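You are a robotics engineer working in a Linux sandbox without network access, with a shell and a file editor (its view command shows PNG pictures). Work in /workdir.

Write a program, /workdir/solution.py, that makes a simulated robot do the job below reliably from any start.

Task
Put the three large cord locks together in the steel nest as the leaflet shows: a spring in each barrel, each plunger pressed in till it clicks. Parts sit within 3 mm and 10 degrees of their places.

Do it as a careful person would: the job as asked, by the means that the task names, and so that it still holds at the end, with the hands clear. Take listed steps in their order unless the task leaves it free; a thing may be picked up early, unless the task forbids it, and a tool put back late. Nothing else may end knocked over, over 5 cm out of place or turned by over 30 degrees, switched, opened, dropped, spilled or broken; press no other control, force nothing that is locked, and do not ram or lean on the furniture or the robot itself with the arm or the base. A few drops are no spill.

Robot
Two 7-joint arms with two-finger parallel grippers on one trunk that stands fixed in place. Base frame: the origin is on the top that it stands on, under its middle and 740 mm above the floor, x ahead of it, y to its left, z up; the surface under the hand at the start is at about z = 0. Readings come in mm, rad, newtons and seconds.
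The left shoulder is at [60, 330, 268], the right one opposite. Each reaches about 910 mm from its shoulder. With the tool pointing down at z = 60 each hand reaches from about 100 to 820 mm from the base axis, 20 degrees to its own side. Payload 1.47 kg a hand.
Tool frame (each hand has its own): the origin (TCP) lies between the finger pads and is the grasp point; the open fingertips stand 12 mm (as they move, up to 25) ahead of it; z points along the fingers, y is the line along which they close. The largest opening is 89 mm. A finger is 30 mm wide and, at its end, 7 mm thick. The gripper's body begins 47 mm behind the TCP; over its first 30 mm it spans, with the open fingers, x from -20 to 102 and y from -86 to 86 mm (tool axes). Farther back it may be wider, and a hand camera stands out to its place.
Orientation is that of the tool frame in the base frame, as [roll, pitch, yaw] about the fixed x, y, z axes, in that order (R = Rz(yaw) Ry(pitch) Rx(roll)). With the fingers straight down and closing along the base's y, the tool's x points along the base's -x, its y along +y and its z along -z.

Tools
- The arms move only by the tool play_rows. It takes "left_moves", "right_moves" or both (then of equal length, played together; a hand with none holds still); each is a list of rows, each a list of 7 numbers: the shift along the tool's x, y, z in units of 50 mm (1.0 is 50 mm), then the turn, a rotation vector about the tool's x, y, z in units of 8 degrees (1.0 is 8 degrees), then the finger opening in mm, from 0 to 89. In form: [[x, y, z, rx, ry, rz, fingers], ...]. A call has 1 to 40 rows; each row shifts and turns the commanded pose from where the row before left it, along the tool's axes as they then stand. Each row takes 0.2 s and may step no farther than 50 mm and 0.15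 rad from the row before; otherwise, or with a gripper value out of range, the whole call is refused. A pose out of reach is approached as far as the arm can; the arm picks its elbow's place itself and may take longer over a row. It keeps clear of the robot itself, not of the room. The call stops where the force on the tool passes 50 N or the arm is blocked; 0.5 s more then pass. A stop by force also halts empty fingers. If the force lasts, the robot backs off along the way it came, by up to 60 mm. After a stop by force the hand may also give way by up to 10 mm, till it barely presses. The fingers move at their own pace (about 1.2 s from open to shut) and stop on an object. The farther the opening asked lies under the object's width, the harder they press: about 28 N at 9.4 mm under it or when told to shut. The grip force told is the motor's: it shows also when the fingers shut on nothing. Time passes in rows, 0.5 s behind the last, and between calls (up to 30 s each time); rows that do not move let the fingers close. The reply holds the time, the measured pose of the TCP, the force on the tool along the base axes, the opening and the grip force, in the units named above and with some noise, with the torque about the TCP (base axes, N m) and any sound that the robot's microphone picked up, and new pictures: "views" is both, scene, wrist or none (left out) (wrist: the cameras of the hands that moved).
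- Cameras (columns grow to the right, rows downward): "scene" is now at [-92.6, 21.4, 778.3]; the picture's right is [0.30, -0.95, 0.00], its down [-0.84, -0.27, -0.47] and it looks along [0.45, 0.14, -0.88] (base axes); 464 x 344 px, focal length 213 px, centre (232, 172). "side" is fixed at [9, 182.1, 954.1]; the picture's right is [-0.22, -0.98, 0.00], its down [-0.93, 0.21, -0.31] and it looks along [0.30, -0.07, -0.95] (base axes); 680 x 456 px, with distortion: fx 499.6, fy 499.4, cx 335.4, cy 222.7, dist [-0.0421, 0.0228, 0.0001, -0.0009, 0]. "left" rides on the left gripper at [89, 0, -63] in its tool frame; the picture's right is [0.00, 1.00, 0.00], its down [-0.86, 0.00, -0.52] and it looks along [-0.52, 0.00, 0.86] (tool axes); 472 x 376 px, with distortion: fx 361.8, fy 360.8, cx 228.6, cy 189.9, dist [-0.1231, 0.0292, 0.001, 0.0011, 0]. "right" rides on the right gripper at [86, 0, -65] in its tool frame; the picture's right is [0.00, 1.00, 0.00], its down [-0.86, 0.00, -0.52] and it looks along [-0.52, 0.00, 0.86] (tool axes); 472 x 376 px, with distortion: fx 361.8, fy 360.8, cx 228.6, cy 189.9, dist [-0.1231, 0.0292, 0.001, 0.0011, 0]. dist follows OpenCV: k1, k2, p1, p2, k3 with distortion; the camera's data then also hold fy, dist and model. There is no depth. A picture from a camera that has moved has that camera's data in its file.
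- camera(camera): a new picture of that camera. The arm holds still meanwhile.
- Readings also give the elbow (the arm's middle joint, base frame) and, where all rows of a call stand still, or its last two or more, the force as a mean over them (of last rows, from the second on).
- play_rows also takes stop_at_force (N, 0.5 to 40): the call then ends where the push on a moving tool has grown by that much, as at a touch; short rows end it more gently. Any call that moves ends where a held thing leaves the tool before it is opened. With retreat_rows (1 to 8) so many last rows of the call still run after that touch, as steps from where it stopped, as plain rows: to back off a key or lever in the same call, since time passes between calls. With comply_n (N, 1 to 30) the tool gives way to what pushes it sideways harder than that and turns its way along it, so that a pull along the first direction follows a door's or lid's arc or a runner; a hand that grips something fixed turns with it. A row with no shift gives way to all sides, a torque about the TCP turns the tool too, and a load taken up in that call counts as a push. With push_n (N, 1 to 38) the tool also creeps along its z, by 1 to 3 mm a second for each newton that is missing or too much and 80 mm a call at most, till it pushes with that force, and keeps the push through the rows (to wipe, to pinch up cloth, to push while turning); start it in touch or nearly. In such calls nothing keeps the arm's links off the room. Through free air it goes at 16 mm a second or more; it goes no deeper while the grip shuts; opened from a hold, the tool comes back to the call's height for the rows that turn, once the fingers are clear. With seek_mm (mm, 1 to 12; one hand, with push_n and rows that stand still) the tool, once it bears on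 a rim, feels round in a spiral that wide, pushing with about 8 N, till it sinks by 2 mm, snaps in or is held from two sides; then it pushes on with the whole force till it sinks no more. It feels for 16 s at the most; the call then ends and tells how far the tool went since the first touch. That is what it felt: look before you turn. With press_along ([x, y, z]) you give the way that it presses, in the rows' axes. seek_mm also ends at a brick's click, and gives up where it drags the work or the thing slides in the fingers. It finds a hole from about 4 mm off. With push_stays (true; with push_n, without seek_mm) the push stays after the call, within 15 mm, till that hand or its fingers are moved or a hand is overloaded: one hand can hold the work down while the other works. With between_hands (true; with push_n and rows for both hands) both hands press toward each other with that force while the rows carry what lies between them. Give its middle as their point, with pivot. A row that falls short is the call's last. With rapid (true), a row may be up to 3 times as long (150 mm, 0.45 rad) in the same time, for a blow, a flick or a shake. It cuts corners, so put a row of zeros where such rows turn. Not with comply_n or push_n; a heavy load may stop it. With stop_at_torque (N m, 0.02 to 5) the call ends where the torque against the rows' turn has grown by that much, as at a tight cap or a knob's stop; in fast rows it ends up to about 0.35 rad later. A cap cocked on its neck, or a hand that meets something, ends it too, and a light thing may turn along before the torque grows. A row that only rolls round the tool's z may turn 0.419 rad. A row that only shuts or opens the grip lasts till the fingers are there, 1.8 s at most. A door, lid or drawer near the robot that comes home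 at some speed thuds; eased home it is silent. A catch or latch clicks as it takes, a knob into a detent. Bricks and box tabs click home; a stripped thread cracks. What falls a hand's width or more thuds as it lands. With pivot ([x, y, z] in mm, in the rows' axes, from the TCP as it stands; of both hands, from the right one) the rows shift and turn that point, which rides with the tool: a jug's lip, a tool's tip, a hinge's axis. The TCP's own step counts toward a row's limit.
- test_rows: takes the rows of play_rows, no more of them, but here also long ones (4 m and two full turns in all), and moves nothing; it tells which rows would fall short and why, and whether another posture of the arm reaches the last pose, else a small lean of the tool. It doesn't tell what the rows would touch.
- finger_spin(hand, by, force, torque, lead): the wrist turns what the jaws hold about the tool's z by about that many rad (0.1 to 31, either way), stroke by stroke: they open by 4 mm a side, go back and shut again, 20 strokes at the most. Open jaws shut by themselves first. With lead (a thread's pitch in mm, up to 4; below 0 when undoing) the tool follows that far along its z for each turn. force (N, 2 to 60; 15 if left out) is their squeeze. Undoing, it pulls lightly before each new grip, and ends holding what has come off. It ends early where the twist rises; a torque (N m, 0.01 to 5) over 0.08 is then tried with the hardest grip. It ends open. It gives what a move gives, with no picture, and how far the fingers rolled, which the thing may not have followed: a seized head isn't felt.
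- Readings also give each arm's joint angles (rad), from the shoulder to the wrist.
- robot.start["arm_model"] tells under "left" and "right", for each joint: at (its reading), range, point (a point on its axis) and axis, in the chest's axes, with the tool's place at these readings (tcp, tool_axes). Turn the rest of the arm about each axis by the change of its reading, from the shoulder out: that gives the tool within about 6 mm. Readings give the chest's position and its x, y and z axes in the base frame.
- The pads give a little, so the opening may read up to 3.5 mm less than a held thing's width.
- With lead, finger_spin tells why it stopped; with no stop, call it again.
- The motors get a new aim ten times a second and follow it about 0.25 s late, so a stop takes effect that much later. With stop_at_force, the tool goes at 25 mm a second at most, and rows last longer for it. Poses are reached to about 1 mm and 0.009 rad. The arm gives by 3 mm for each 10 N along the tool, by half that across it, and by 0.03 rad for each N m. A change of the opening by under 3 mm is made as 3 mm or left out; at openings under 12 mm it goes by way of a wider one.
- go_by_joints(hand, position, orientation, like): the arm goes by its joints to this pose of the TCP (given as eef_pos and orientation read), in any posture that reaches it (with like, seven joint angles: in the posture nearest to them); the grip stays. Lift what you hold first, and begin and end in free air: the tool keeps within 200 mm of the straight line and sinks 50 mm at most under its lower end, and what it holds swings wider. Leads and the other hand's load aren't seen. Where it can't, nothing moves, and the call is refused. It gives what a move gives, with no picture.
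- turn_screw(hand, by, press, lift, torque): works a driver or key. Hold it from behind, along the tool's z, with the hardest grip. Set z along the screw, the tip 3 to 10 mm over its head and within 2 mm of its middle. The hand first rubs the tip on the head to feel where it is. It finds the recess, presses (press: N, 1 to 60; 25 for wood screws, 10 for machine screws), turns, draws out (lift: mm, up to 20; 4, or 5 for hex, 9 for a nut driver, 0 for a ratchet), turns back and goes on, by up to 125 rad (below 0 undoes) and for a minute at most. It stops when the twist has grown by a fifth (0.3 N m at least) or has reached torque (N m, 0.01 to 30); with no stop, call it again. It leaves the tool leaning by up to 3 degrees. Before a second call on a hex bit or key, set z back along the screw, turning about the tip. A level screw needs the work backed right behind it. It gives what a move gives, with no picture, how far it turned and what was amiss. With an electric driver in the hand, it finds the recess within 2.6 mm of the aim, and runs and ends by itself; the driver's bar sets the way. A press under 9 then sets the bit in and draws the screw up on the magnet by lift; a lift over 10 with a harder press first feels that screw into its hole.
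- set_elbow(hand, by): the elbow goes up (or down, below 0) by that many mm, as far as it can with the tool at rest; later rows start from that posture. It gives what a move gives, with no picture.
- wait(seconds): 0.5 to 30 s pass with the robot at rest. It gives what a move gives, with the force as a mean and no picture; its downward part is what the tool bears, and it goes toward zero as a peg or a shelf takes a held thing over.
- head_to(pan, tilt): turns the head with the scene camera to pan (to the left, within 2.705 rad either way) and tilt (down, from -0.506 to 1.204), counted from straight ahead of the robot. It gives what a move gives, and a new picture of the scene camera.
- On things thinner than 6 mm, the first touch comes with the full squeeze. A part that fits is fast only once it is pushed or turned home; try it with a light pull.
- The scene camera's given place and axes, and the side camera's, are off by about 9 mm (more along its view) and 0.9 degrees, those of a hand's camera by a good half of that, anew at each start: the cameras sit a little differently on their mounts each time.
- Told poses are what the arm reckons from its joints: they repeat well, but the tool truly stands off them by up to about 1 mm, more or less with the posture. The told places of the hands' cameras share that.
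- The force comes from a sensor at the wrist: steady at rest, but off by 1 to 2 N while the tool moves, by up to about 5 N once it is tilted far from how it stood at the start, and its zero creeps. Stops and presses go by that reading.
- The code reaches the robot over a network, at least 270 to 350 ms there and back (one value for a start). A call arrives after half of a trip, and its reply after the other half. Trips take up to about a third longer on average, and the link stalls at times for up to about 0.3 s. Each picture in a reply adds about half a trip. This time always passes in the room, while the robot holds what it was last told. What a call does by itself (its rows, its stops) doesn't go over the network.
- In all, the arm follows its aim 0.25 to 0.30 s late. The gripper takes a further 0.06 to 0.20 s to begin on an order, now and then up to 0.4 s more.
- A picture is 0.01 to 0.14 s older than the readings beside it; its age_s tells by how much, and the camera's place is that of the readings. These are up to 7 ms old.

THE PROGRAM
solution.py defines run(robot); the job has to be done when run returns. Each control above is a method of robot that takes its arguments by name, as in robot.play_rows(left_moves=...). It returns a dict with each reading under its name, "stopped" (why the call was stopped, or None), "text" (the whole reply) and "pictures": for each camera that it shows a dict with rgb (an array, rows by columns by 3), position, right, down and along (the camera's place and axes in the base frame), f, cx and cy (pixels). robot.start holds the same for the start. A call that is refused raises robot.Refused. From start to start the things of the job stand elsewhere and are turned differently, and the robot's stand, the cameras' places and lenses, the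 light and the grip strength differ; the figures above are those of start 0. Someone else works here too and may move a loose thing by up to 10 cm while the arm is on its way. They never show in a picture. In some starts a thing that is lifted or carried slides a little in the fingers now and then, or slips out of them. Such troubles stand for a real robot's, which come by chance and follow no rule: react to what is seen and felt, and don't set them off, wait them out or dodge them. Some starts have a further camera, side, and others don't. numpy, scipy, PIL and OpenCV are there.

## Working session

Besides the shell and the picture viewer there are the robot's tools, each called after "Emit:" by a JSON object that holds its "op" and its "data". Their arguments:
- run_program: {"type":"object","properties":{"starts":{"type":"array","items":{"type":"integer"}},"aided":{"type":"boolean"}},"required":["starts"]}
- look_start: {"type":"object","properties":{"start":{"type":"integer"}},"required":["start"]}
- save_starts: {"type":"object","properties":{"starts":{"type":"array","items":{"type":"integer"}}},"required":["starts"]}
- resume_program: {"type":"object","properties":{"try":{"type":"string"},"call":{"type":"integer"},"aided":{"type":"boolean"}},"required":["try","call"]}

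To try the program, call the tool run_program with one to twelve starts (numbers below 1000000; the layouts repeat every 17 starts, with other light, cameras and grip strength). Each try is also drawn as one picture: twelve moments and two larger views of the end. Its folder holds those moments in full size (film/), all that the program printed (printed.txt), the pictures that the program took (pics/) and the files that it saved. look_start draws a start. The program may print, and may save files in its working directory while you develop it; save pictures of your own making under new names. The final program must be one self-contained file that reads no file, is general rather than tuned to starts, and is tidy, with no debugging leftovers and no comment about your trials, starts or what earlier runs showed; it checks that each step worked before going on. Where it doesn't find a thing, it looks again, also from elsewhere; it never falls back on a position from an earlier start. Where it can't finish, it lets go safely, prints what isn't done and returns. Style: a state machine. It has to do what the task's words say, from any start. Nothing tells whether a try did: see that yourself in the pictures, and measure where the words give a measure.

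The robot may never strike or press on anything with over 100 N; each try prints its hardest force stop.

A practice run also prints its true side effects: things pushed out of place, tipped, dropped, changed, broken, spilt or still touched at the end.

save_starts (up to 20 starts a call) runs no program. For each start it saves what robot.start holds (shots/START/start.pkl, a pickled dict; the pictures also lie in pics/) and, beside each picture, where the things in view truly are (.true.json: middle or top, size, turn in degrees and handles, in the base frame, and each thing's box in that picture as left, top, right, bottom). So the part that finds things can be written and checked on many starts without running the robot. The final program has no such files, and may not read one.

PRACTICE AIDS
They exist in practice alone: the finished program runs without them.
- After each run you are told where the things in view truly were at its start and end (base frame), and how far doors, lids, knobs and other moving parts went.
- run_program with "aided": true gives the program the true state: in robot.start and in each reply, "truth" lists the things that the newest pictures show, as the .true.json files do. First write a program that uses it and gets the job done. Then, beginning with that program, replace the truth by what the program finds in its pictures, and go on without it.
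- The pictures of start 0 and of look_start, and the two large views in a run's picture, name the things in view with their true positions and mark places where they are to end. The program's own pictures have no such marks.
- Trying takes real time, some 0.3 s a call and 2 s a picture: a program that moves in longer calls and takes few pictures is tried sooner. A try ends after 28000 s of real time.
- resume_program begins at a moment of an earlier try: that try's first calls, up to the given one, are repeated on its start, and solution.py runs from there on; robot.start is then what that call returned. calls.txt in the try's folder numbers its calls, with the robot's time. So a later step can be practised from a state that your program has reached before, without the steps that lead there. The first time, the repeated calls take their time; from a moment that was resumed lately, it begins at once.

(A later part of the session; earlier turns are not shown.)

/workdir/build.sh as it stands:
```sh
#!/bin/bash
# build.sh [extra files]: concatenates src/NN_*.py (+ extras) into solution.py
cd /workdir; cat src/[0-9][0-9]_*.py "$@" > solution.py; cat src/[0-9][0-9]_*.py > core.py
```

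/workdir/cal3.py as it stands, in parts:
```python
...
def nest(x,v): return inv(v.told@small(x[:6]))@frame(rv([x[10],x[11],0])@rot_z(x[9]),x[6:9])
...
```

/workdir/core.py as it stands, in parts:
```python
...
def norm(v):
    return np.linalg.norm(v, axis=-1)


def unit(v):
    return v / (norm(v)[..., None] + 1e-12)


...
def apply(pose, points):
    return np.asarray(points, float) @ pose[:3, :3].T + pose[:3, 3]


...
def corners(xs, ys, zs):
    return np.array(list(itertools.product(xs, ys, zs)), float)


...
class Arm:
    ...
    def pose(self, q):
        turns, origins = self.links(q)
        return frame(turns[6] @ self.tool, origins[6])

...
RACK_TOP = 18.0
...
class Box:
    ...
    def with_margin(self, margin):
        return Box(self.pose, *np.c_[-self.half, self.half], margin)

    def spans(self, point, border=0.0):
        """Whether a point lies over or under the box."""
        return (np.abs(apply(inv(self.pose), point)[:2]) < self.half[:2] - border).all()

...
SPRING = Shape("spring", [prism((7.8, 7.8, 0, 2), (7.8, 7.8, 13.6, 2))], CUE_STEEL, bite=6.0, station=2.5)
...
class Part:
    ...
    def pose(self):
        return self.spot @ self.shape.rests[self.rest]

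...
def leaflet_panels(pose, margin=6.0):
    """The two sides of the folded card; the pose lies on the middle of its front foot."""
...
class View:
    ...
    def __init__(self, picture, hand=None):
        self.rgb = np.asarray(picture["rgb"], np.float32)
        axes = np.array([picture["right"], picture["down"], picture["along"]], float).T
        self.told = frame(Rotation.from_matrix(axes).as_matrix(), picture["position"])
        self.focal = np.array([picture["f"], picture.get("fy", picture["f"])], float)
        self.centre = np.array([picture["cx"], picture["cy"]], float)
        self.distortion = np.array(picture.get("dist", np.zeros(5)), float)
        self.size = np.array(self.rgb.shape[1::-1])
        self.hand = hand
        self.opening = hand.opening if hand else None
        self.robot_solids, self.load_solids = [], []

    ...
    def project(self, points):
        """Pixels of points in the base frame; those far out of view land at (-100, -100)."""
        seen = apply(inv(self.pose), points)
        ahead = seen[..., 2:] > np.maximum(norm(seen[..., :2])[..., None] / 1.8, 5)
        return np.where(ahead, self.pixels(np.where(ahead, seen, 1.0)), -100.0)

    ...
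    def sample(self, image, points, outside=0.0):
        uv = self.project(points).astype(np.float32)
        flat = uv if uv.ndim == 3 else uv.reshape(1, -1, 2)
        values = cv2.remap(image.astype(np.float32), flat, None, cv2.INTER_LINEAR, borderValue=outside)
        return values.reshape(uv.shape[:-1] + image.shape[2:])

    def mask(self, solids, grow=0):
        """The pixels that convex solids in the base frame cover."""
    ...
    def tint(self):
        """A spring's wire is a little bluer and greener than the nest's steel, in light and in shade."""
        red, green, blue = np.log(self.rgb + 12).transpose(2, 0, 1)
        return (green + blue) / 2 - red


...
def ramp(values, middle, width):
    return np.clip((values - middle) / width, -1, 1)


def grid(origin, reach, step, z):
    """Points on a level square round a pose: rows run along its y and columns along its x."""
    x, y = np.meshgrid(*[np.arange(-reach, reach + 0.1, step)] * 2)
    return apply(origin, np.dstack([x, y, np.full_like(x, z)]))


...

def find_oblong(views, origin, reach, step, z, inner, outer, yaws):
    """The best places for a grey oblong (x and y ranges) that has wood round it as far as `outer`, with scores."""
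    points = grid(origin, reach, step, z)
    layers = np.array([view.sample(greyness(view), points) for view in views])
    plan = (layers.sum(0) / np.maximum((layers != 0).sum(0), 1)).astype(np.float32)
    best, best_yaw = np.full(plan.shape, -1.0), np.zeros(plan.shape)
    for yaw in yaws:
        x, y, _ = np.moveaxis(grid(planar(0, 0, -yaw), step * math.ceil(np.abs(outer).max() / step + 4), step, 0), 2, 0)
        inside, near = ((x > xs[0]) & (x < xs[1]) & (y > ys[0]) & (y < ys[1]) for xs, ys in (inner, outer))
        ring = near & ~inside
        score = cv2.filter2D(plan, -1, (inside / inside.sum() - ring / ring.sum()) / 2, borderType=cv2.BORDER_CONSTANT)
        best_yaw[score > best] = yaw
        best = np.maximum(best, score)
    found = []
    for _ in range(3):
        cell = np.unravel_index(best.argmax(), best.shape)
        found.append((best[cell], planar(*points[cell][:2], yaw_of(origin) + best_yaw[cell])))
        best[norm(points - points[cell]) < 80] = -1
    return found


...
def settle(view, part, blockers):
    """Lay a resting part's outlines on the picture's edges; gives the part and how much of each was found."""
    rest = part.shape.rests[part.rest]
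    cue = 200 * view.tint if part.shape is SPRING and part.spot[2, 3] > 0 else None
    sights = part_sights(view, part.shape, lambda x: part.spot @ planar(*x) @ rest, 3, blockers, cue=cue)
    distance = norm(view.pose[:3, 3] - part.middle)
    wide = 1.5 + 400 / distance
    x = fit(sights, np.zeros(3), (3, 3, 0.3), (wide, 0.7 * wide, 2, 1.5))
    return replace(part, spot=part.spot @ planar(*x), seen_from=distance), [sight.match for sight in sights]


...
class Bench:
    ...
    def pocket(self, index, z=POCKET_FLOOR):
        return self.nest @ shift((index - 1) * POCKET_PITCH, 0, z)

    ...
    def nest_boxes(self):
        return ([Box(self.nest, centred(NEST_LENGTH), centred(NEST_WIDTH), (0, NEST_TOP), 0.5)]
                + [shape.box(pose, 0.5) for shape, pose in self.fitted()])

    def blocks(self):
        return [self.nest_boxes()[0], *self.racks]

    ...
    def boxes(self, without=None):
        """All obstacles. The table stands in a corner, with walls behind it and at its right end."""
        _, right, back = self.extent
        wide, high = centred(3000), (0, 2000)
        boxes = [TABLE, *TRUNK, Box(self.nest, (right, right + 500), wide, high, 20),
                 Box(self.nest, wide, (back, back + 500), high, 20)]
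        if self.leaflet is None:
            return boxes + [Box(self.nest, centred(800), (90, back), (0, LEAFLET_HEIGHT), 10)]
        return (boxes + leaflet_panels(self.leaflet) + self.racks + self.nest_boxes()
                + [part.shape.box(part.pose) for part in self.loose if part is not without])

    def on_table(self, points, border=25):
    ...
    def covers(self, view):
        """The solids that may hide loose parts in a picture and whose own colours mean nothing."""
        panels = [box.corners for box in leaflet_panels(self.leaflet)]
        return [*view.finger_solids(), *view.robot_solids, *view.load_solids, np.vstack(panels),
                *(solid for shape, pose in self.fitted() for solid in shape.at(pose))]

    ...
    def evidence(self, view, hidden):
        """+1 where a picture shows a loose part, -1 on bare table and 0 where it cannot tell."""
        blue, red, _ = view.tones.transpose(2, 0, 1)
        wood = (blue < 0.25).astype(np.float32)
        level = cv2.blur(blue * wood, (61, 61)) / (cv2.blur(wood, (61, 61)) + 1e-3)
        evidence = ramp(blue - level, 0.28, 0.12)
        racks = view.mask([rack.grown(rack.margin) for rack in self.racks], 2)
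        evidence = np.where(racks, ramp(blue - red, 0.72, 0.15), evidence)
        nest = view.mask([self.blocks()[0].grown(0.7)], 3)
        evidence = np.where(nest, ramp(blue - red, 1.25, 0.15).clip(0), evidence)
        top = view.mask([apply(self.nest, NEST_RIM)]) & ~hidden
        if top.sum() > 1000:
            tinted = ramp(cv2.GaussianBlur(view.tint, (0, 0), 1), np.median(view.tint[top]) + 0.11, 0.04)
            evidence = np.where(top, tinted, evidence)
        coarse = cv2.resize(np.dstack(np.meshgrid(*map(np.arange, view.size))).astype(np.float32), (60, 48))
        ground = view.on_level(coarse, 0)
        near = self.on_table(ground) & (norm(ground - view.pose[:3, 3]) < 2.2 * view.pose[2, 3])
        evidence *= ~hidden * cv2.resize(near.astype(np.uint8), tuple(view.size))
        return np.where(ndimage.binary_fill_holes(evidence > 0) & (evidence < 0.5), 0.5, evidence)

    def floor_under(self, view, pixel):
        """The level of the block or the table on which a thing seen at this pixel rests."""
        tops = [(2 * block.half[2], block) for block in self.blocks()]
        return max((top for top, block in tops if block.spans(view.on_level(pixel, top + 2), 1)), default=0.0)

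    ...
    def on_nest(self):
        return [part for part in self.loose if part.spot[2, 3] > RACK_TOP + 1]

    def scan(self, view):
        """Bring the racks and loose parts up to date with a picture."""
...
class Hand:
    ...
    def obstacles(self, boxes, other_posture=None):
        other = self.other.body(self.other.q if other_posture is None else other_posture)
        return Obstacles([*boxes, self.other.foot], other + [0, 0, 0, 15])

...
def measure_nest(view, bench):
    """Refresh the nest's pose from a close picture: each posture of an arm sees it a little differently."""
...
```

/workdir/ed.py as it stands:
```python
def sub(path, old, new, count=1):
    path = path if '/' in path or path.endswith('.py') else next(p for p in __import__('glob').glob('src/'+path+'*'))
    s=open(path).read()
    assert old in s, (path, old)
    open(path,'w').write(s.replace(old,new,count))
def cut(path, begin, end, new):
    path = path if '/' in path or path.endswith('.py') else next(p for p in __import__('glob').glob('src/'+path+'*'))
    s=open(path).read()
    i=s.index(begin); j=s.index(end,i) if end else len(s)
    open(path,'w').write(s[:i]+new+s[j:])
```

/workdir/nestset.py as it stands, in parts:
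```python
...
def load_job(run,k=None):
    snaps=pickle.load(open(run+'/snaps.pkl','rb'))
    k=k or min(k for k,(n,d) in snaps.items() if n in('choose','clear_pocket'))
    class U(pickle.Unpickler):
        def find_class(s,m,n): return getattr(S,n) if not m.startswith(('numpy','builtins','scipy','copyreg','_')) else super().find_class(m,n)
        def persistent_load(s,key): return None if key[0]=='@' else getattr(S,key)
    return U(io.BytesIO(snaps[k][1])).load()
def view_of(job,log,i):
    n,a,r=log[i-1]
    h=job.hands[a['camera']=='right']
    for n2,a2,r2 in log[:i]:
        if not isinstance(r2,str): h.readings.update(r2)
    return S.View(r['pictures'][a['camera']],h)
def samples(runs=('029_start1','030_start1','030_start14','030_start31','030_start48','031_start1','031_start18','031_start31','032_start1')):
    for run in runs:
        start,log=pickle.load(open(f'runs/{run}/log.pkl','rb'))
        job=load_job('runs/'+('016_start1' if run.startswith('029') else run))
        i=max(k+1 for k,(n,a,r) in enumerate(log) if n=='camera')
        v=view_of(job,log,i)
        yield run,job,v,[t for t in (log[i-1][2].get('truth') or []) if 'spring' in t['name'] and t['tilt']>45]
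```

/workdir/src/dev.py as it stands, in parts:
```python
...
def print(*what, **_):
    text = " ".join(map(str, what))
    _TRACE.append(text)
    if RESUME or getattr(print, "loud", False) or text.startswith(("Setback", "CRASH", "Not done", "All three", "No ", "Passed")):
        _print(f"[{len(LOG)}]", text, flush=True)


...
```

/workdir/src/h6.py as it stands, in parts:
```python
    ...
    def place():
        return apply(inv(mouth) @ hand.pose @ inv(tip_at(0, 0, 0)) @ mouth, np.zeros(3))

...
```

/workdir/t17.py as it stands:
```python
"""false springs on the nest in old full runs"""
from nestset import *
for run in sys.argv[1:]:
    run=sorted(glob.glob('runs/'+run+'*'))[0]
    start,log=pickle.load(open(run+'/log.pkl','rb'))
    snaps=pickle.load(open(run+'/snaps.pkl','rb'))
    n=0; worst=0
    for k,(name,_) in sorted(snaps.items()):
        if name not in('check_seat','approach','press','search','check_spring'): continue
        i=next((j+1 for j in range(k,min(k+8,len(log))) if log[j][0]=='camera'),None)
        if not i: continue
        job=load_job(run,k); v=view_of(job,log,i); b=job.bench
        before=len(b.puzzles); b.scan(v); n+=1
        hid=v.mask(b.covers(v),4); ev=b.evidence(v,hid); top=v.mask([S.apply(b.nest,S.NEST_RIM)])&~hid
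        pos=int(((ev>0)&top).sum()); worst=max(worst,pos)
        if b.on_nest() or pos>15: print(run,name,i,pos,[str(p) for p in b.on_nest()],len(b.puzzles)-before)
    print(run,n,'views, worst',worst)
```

```bash
cd /workdir && python3 - <<'E'
import pickle,numpy as np,cv2
ims=[]
for run,calls in (('033_start1',(75,144,169,172)),('033_start14',(70,74,77,92))):
    start,log=pickle.load(open(f'runs/{run}/log.pkl','rb'))
    for c in calls:
        while log[c-1][0]!='camera': c-=1
        r=log[c-1][2]
        print(run,c,[(t['centre'],t['tilt']) for t in r['truth'] if 'spring' in t['name']])
        im=np.ascontiguousarray(list(r['pictures'].values())[0]['rgb'][...,::-1]).astype(np.uint8)
        cv2.putText(im,f'{run} {c}',(3,15),0,0.5,(0,0,255),1); ims.append(im)
cv2.imwrite('v/m.png',np.vstack([np.hstack(ims[i:i+4]) for i in (0,4)]))
E
grep -h ^bore runs/033*/trace.txt | sed 's/np.float32//; s/array//' | tr '\n' ' '
```

```text
033_start1 75 [([256.0, -193.0, 24.0], 90)]
033_start1 137 [([256.0, -193.0, 24.0], 90), ([258.0, -134.0, 80.0], 0)]
033_start1 162 [([258.0, -173.0, 79.0], 0), ([256.0, -193.0, 24.0], 90), ([259.0, -133.0, 17.0], 0)]
033_start1 170 [([258.0, -176.0, 17.0], 0), ([256.0, -193.0, 24.0], 90), ([259.0, -133.0, 17.0], 0)]
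033_start14 70 [([288.0, -138.0, 7.0], 0), ([423.0, -193.0, 24.0], 90), ([467.0, -130.0, 7.0], 0)]
033_start14 74 [([288.0, -138.0, 7.0], 0), ([423.0, -193.0, 24.0], 90), ([467.0, -130.0, 7.0], 0)]
033_start14 77 [([288.0, -138.0, 7.0], 0), ([423.0, -193.0, 24.0], 90), ([467.0, -130.0, 7.0], 0)]
033_start14 87 [([288.0, -138.0, 7.0], 0), ([423.0, -193.0, 24.0], 90), ([467.0, -130.0, 7.0], 0)]
bore ((0.094518356), ([-0.25,  0.5 ,  0.  ])) bore ((0.08436603), ([ 0., -1.,  0.])) bore ((0.08267422), ([-0.5 , -0.25,  0.  ])) bore ((0.08406256), ([0.25, 0.5 , 0.  ])) bore ((0.074412), ([ 1.  , -0.25,  0.  ])) bore ((0.081555925), ([-0.25,  0.5 ,  0.  ])) bore ((0.07036633), ([-5.25,  1.  ,  0.  ])) bore ((0.074247144), ([ 5.5 , -1.75,  0.  ])) bore ((0.090381354), ([ 0.5 , -0.25,  0.  ])) bore ((0.07916132), ([-0.25,  0.  ,  0.  ])) bore ((0.083366625), ([-0.75,  0.25,  0.  ])) bore ((0.08311648), ([ 0.25, -0.5 ,  0.  ])) bore ((0.07959715), ([-5.5,  3. ,  0. ])) bore ((0.08783771), ([0.25, 0.  , 0.  ])) bore ((0.0994944), ([0.  , 0.25, 0.  ])) bore ((0.098435655), ([-0.25, -0.25,  0.  ])) bore ((0.0803544), ([5.75, 2.75, 0.  ])) bore ((0.09175098), ([1., 0., 0.])) bore ((0.10000001), ([0.  , 0.75, 0.  ])) bore ((0.073264696), ([ 0.5 , -0.25,  0.  ])) bore ((0.097174), ([0. , 0.5, 0. ])) bore ((0.08028387), ([-0.5 ,  0.25,  0.  ])) bore ((0.08756761), ([-0.75,  1.25,  0.  ])) bore ((0.07600819), ([-0.25, -0.  ,  0.  ])) bore ((0.080522396), ([4.75, 3.25, 0.  ])) bore ((0.0986103), ([ 0. , -0.5,  0. ])) bore ((0.09702075), ([0. , 0.5, 0. ])) bore ((0.09314941), ([ 0.25, -0.5 ,  0.  ])) bore ((0.08654226), ([0.25, 0.25, 0.  ])) bore ((0.086426266), ([ 0.25, -0.5 ,  0.  ])) bore ((0.08495596), ([-0.  ,  0.25,  0.  ])) 
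```

View /workdir/v/m.png

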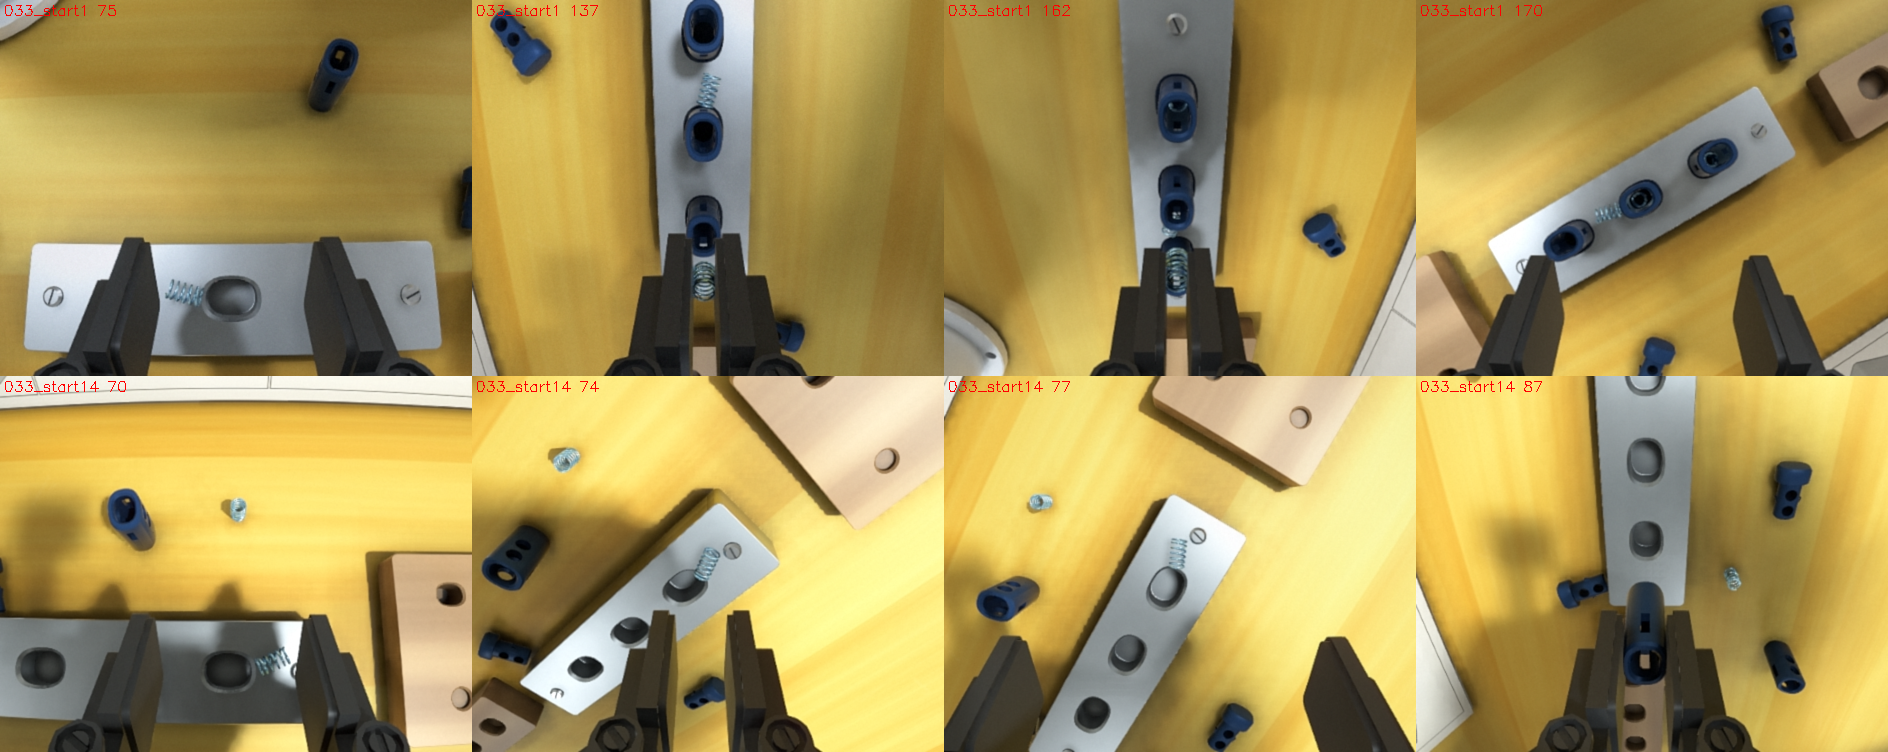

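```bash
cd /workdir && cat >> nestset.py <<'E'
def all_samples():
    yield from samples()
    for run,calls in (('033_start1',(75,90,91,137,143,144,170,173)),('033_start14',(70,74,77,87,92,96,99))):
        start,log=pickle.load(open(f'runs/{run}/log.pkl','rb'))
        snaps=pickle.load(open(f'runs/{run}/snaps.pkl','rb'))
        for c in calls:
            if log[c-1][0]!='camera': continue
            job=load_job('runs/'+run,max(k for k in snaps if k<=c))
            v=view_of(job,log,c)
            tr=[t for t in log[c-1][2]['truth'] if 'spring' in t['name'] and t['tilt']>45]
            if tr: yield f'{run} {c}',job,v,tr
E
cat > t20.py <<'E'
from nestset import *
import cv2
ims=[]
for run,job,v,tr in all_samples():
    b=job.bench; b.loose=[]; b.scan(v)
    hid=v.mask(b.covers(v),4); ev=b.evidence(v,hid); top=v.mask([S.apply(b.nest,S.NEST_RIM)])&~hid
    c=v.project(np.array(tr[0]['centre']) if tr else b.on_nest()[0].middle).astype(int)
    print(run,[(str(p),round(p.seen_from)) for p in b.on_nest()],[t['centre'] for t in tr])
    x0,y0=np.clip(c[0]-35,0,472-70),np.clip(c[1]-35,0,376-70); w=np.s_[y0:y0+70,x0:x0+70]
    g=lambda a:cv2.cvtColor(np.clip(a,0,255).astype(np.uint8),cv2.COLOR_GRAY2BGR)
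    im=cv2.resize(np.hstack([v.rgb[w][...,::-1].astype(np.uint8),g((v.tint[w]-np.median(v.tint[top]))*600+100),g(ev[w]*120+128)]),None,fx=2,fy=2,interpolation=cv2.INTER_CUBIC); cv2.putText(im,run,(3,12),0,0.45,(0,0,255),1); ims.append(im)
while len(ims)%4: ims.append(ims[0]*0)
cv2.imwrite('v/m.png',np.vstack([np.hstack(ims[i:i+4]) for i in range(0,len(ims),4)]))
E
python3 t20.py | tail -n +10
```

```text
033_start1 75 [('spring (flat) at (255, -192)', 146)] [[256.0, -193.0, 24.0]]
033_start1 91 [('spring (flat) at (255, -192)', 135)] [[256.0, -193.0, 24.0]]
033_start1 137 [('spring (flat) at (254, -192)', 481)] [[256.0, -193.0, 24.0]]
033_start1 170 [('spring (flat) at (255, -193)', 566)] [[256.0, -193.0, 24.0]]
033_start1 173 [('spring (flat) at (256, -194)', 194)] [[256.0, -193.0, 24.0]]
033_start14 70 [('spring (upright) at (420, -191)', 155)] [[423.0, -193.0, 24.0]]
033_start14 74 [('spring (flat) at (422, -193)', 497)] [[423.0, -193.0, 24.0]]
033_start14 77 [] [[423.0, -193.0, 24.0]]
033_start14 87 [('spring (flat) at (323, -101)', 617)] [[423.0, -193.0, 24.0]]
033_start14 96 [('spring (flat) at (424, -194)', 502)] [[423.0, -193.0, 24.0]]
033_start14 99 [] [[423.0, -193.0, 24.0]]
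```

View /workdir/v/m.png

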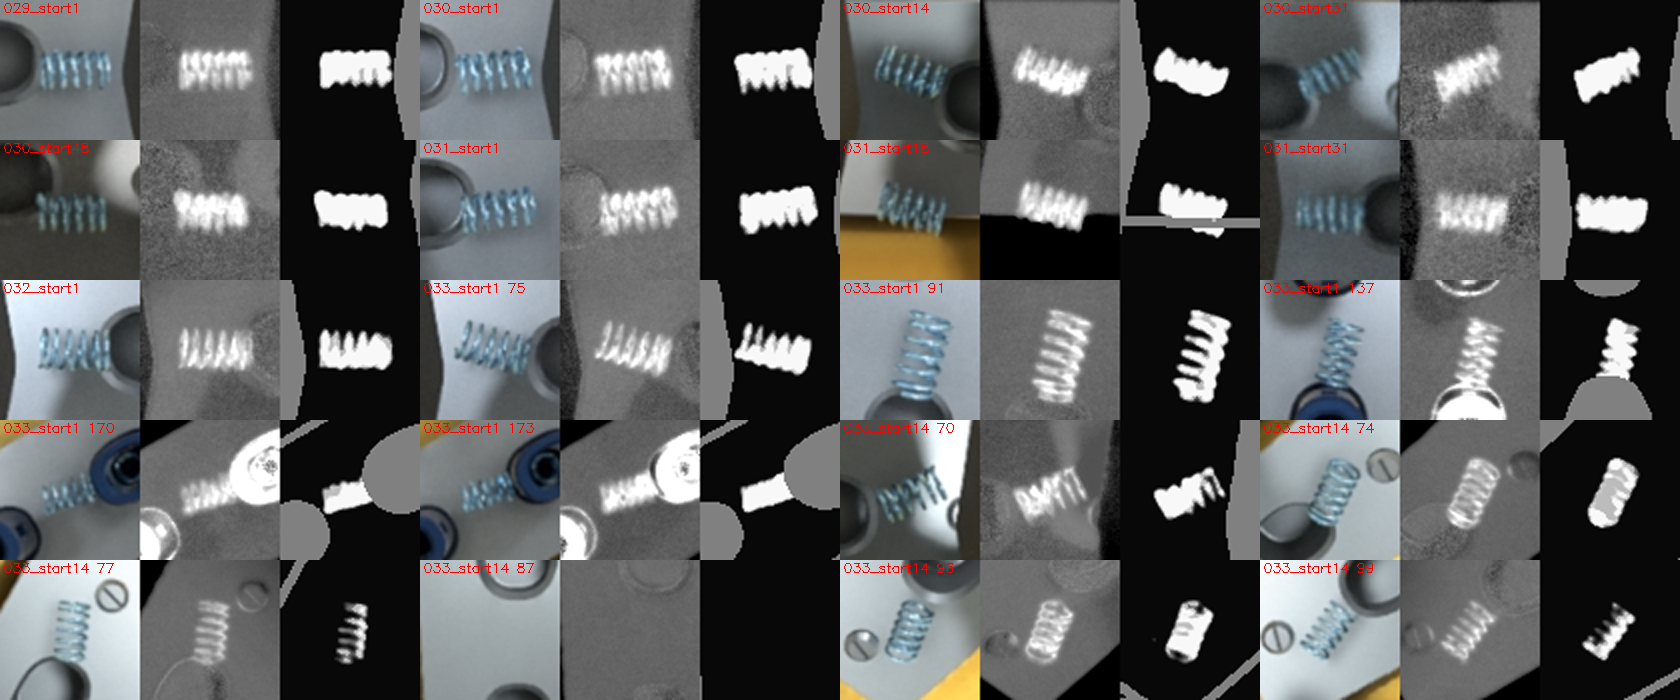

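```bash
cd /workdir && python3 - <<'E'
from ed import *
sub('50','''            tinted = ramp(cv2.GaussianBlur(view.tint, (0, 0), 1), np.median(view.tint[top]) + 0.11, 0.04)
            evidence = np.where(top, tinted, evidence)
''','''            steel = np.median(view.tint[top])
            coils = solid_coils(view, np.where(top, view.tint, steel), self.nest[:3, 3])
            evidence = np.where(top, ramp(coils, steel + 0.1, 0.03), evidence)
''')
sub('40','''def find_oblong(''','''def solid_coils(view, tint, place):
    """A tint picture with the gaps between a spring's coils filled in, for springs near a place."""
    size = 1 + 2 * round(1.3 * view.focal[0] / norm(place - view.pose[:3, 3]))
    disc = cv2.getStructuringElement(cv2.MORPH_ELLIPSE, (size, size))
    return cv2.morphologyEx(cv2.GaussianBlur(tint, (0, 0), 0.8), cv2.MORPH_CLOSE, disc)


def find_oblong(''')
sub('40','cue = 200 * view.tint if','cue = 200 * solid_coils(view, view.tint, part.middle) if')
sub('50','''        tops = [(2 * block.half[2], block) for block in self.blocks()]''','''        tops = [(block.corners[:, 2].max(), block) for block in self.blocks()]''')
sub('50','''        return (boxes + leaflet_panels(self.leaflet) + self.racks + self.nest_boxes()
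                + [part.shape.box(part.pose) for part in self.loose if part is not without])
''','''        blocks = [box.with_margin(-0.5) if without and without.spot[2, 3] > 0 and box.spans(without.middle) else box
                  for box in self.blocks()]
        return (boxes + leaflet_panels(self.leaflet) + blocks + self.nest_boxes()[1:]
                + [part.shape.box(part.pose) for part in self.loose if part is not without])
''')
sub('50','''        """All obstacles. The table stands in a corner, with walls behind it and at its right end."""''',
'''        """All obstacles but a part, and no margin on the block under that part.

        The table stands in a corner, with walls behind it and at its right end.
        """''')
sub('50','if part.spot[2, 3] > RACK_TOP + 1]','if self.blocks()[0].spans(part.middle)]')
E
./build.sh; python3 t20.py | cut -c1-110
cat > t21.py <<'E'
from nestset import *
import cv2
data=[]
for run in sorted(glob.glob('runs/033*')):
    start,log=pickle.load(open(run+'/log.pkl','rb')); snaps=pickle.load(open(run+'/snaps.pkl','rb'))
    for k,(name,_) in sorted(snaps.items()):
        if name!='check_spring': continue
        i=next(j+1 for j in range(k,k+12) if log[j][0]=='camera')
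        job=load_job(run,k); v=view_of(job,log,i); b=job.bench; S.measure_nest(v,b)
        for p in range(3):
            top=b.pocket(p,S.BORE_FLOOR+S.SPRING.height-0.8); d=v.pose[:3,3]-top[:3,3]
            data.append((run[9:],p==job.pocket,S.SPRING in b.stacks[p],np.degrees(np.arccos(S.unit(d)[2])),v.sample(v.rgb,S.grid(top,13,0.25,0))))
pickle.dump(data,open('v/bores.pkl','wb'))
pos=[d for d in data if d[1]][:32]; neg=[d for d in data if not d[2] and d[3]<17][:16]
ims=[]
for d in pos+neg:
    im=np.clip(d[4][...,::-1]*1.6,0,255).astype(np.uint8); cv2.putText(im,f'{d[0][5:]} {int(d[2])} {d[3]:.0f}',(2,10),0,0.35,(0,0,255),1); ims.append(im)
while len(ims)%12: ims.append(ims[0]*0)
cv2.imwrite('v/b.png',np.vstack([np.hstack(ims[i:i+12]) for i in range(0,len(ims),12)]))
E
python3 t21.py
```

```text
029_start1 [('spring (flat) at (260, -158)', 157)] []
030_start1 [('spring (flat) at (259, -156)', 146)] [[259.0, -156.0, 24.0]]
030_start14 [('spring (flat) at (400, -167)', 157)] [[399.0, -167.0, 24.0]]
030_start31 [('spring (flat) at (419, -188)', 160)] [[420.0, -189.0, 24.0]]
030_start48 [('spring (flat) at (412, -196)', 154)] [[412.0, -197.0, 24.0]]
031_start1 [('spring (flat) at (259, -159)', 146)] [[259.0, -160.0, 24.0]]
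031_start18 [('spring (flat) at (277, -190)', 476)] [[278.0, -190.0, 24.0]]
031_start31 [('spring (flat) at (395, -172)', 159)] [[395.0, -171.0, 24.0]]
032_start1 [('spring (flat) at (257, -190)', 146)] [[258.0, -191.0, 24.0]]
033_start1 75 [('spring (flat) at (255, -192)', 146)] [[256.0, -193.0, 24.0]]
033_start1 91 [('spring (flat) at (255, -192)', 134)] [[256.0, -193.0, 24.0]]
033_start1 137 [('spring (flat) at (254, -192)', 477)] [[256.0, -193.0, 24.0]]
033_start1 170 [('spring (flat) at (255, -193)', 564)] [[256.0, -193.0, 24.0]]
033_start1 173 [('spring (flat) at (256, -194)', 193)] [[256.0, -193.0, 24.0]]
033_start14 70 [('spring (flat) at (422, -193)', 157)] [[423.0, -193.0, 24.0]]
033_start14 74 [('spring (flat) at (423, -193)', 165)] [[423.0, -193.0, 24.0]]
033_start14 77 [('spring (upright) at (421, -191)', 517)] [[423.0, -193.0, 24.0]]
033_start14 87 [('spring (upright) at (325, -104)', 604)] [[423.0, -193.0, 24.0]]
033_start14 96 [('spring (flat) at (424, -194)', 167)] [[423.0, -193.0, 24.0]]
033_start14 99 [('spring (upright) at (424, -194)', 519)] [[423.0, -193.0, 24.0]]
```

View /workdir/v/b.png

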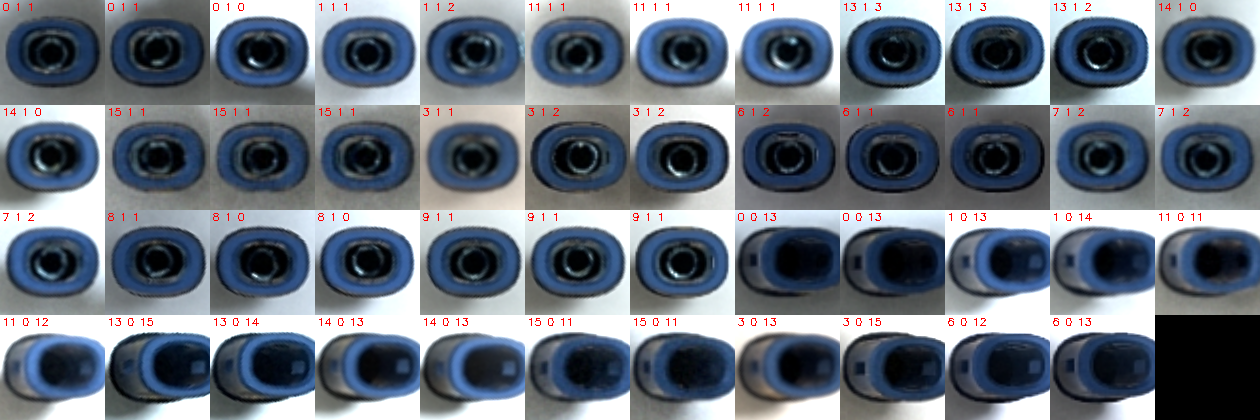

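```bash
cd /workdir && python3 - <<'E'
from ed import *
sub('50','''            evidence = np.where(top, ramp(coils, steel + 0.1, 0.03), evidence)
''','''            grain = 5 / (cv2.blur(view.rgb[..., 1], (9, 9)) + 12)
            evidence = np.where(top, ramp(coils, steel + 0.04 + grain, 0.02), evidence)
''')
sub('t17.py',"('check_seat','approach','press','search','check_spring')","('check_seat','choose','approach','press','search','check_spring','look_round')")
sub('t17.py',"job=load_job(run,k); v=view_of(job,log,i); b=job.bench","job=load_job(run,k); v=view_of(job,log,i); b=job.bench\n        if 5<v.opening<20 and log[i-1][2][v.hand.side+'_grip_force']>10 if v.hand.side+'_grip_force' in log[i-1][2] else False: continue")
E
./build.sh; python3 t20.py | cut -c1-110 | awk '{print $1,$2,$3,$4,$5,$6,$7,$8}' | paste - - ; for r in 033_start0 033_start3 033_start6 033_start8 033_start9 033_start11 033_start13 033_start15; do python3 t17.py $r 2>&1 | tail -6 & done; wait
```

```text
029_start1 [('spring (flat) at (260, -158)', 157)] []	030_start1 [('spring (flat) at (259, -156)', 146)] [[259.0,
030_start14 [('spring (flat) at (400, -167)', 157)] [[399.0,	030_start31 [('spring (flat) at (419, -188)', 160)] [[420.0,
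030_start48 [('spring (flat) at (412, -196)', 154)] [[412.0,	031_start1 [('spring (flat) at (259, -159)', 146)] [[259.0,
031_start18 [('spring (flat) at (277, -190)', 476)] [[278.0,	031_start31 [('spring (flat) at (395, -172)', 159)] [[395.0,
032_start1 [('spring (flat) at (257, -190)', 146)] [[258.0,	033_start1 75 [('spring (flat) at (255, -192)', 146)]
033_start1 91 [('spring (flat) at (255, -192)', 134)]	033_start1 137 [('spring (flat) at (254, -192)', 477)]
033_start1 170 [('spring (flat) at (255, -193)', 564)]	033_start1 173 [('spring (flat) at (256, -194)', 193)]
033_start14 70 [('spring (flat) at (422, -193)', 157)]	033_start14 74 [('spring (flat) at (423, -193)', 165)]
033_start14 77 [('spring (flat) at (423, -193)', 175)]	033_start14 87 [('spring (flat) at (324, -101)', 615)]
033_start14 96 [('spring (flat) at (424, -194)', 167)]	033_start14 99 [('spring (flat) at (422, -194)', 176)]
runs/033_start13 choose 73 2030 [] 4
runs/033_start13 choose 180 29 [] 0
runs/033_start13 22 views, worst 2030
runs/033_start9 23 views, worst 0
runs/033_start15 choose 116 47 [] 0
runs/033_start15 choose 170 565 [] 3
runs/033_start15 23 views, worst 565
runs/033_start6 choose 156 49 [] 0
runs/033_start6 22 views, worst 49
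runs/033_start3 check_spring 88 1118 [] 1
runs/033_start3 21 views, worst 1118
runs/033_start8 choose 72 46 [] 0
runs/033_start8 choose 123 90 [] 1
runs/033_start8 choose 180 43 [] 0
runs/033_start8 22 views, worst 90
runs/033_start11 28 views, worst 1
runs/033_start0 check_seat 69 413 [] 1
runs/033_start0 choose 72 22 [] 0
runs/033_start0 29 views, worst 413
```

```bash
cd /workdir && cat > t22.py <<'E'
from nestset import *
import cv2
ims=[]
for run,i in (('033_start13',73),('033_start15',170),('033_start3',88),('033_start0',69),('033_start8',123),('033_start6',156)):
    run='runs/'+run
    start,log=pickle.load(open(run+'/log.pkl','rb')); snaps=pickle.load(open(run+'/snaps.pkl','rb'))
    job=load_job(run,max(k for k in snaps if k<i)); v=view_of(job,log,i); b=job.bench; b.scan(v)
    hid=v.mask(b.covers(v),4); ev=b.evidence(v,hid)
    im=v.rgb[...,::-1].astype(np.uint8).copy()
    cv2.drawContours(im,cv2.findContours((ev>0).astype(np.uint8),cv2.RETR_LIST,cv2.CHAIN_APPROX_NONE)[0],-1,(0,0,255),1)
    cv2.putText(im,f'{run[5:]} {i}',(3,12),0,0.45,(0,0,255),1); ims.append(im)
cv2.imwrite('v/m.png',np.vstack([np.hstack(ims[i:i+3]) for i in range(0,len(ims),3)]))
E
python3 t22.py
```

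```text
(no output)
```

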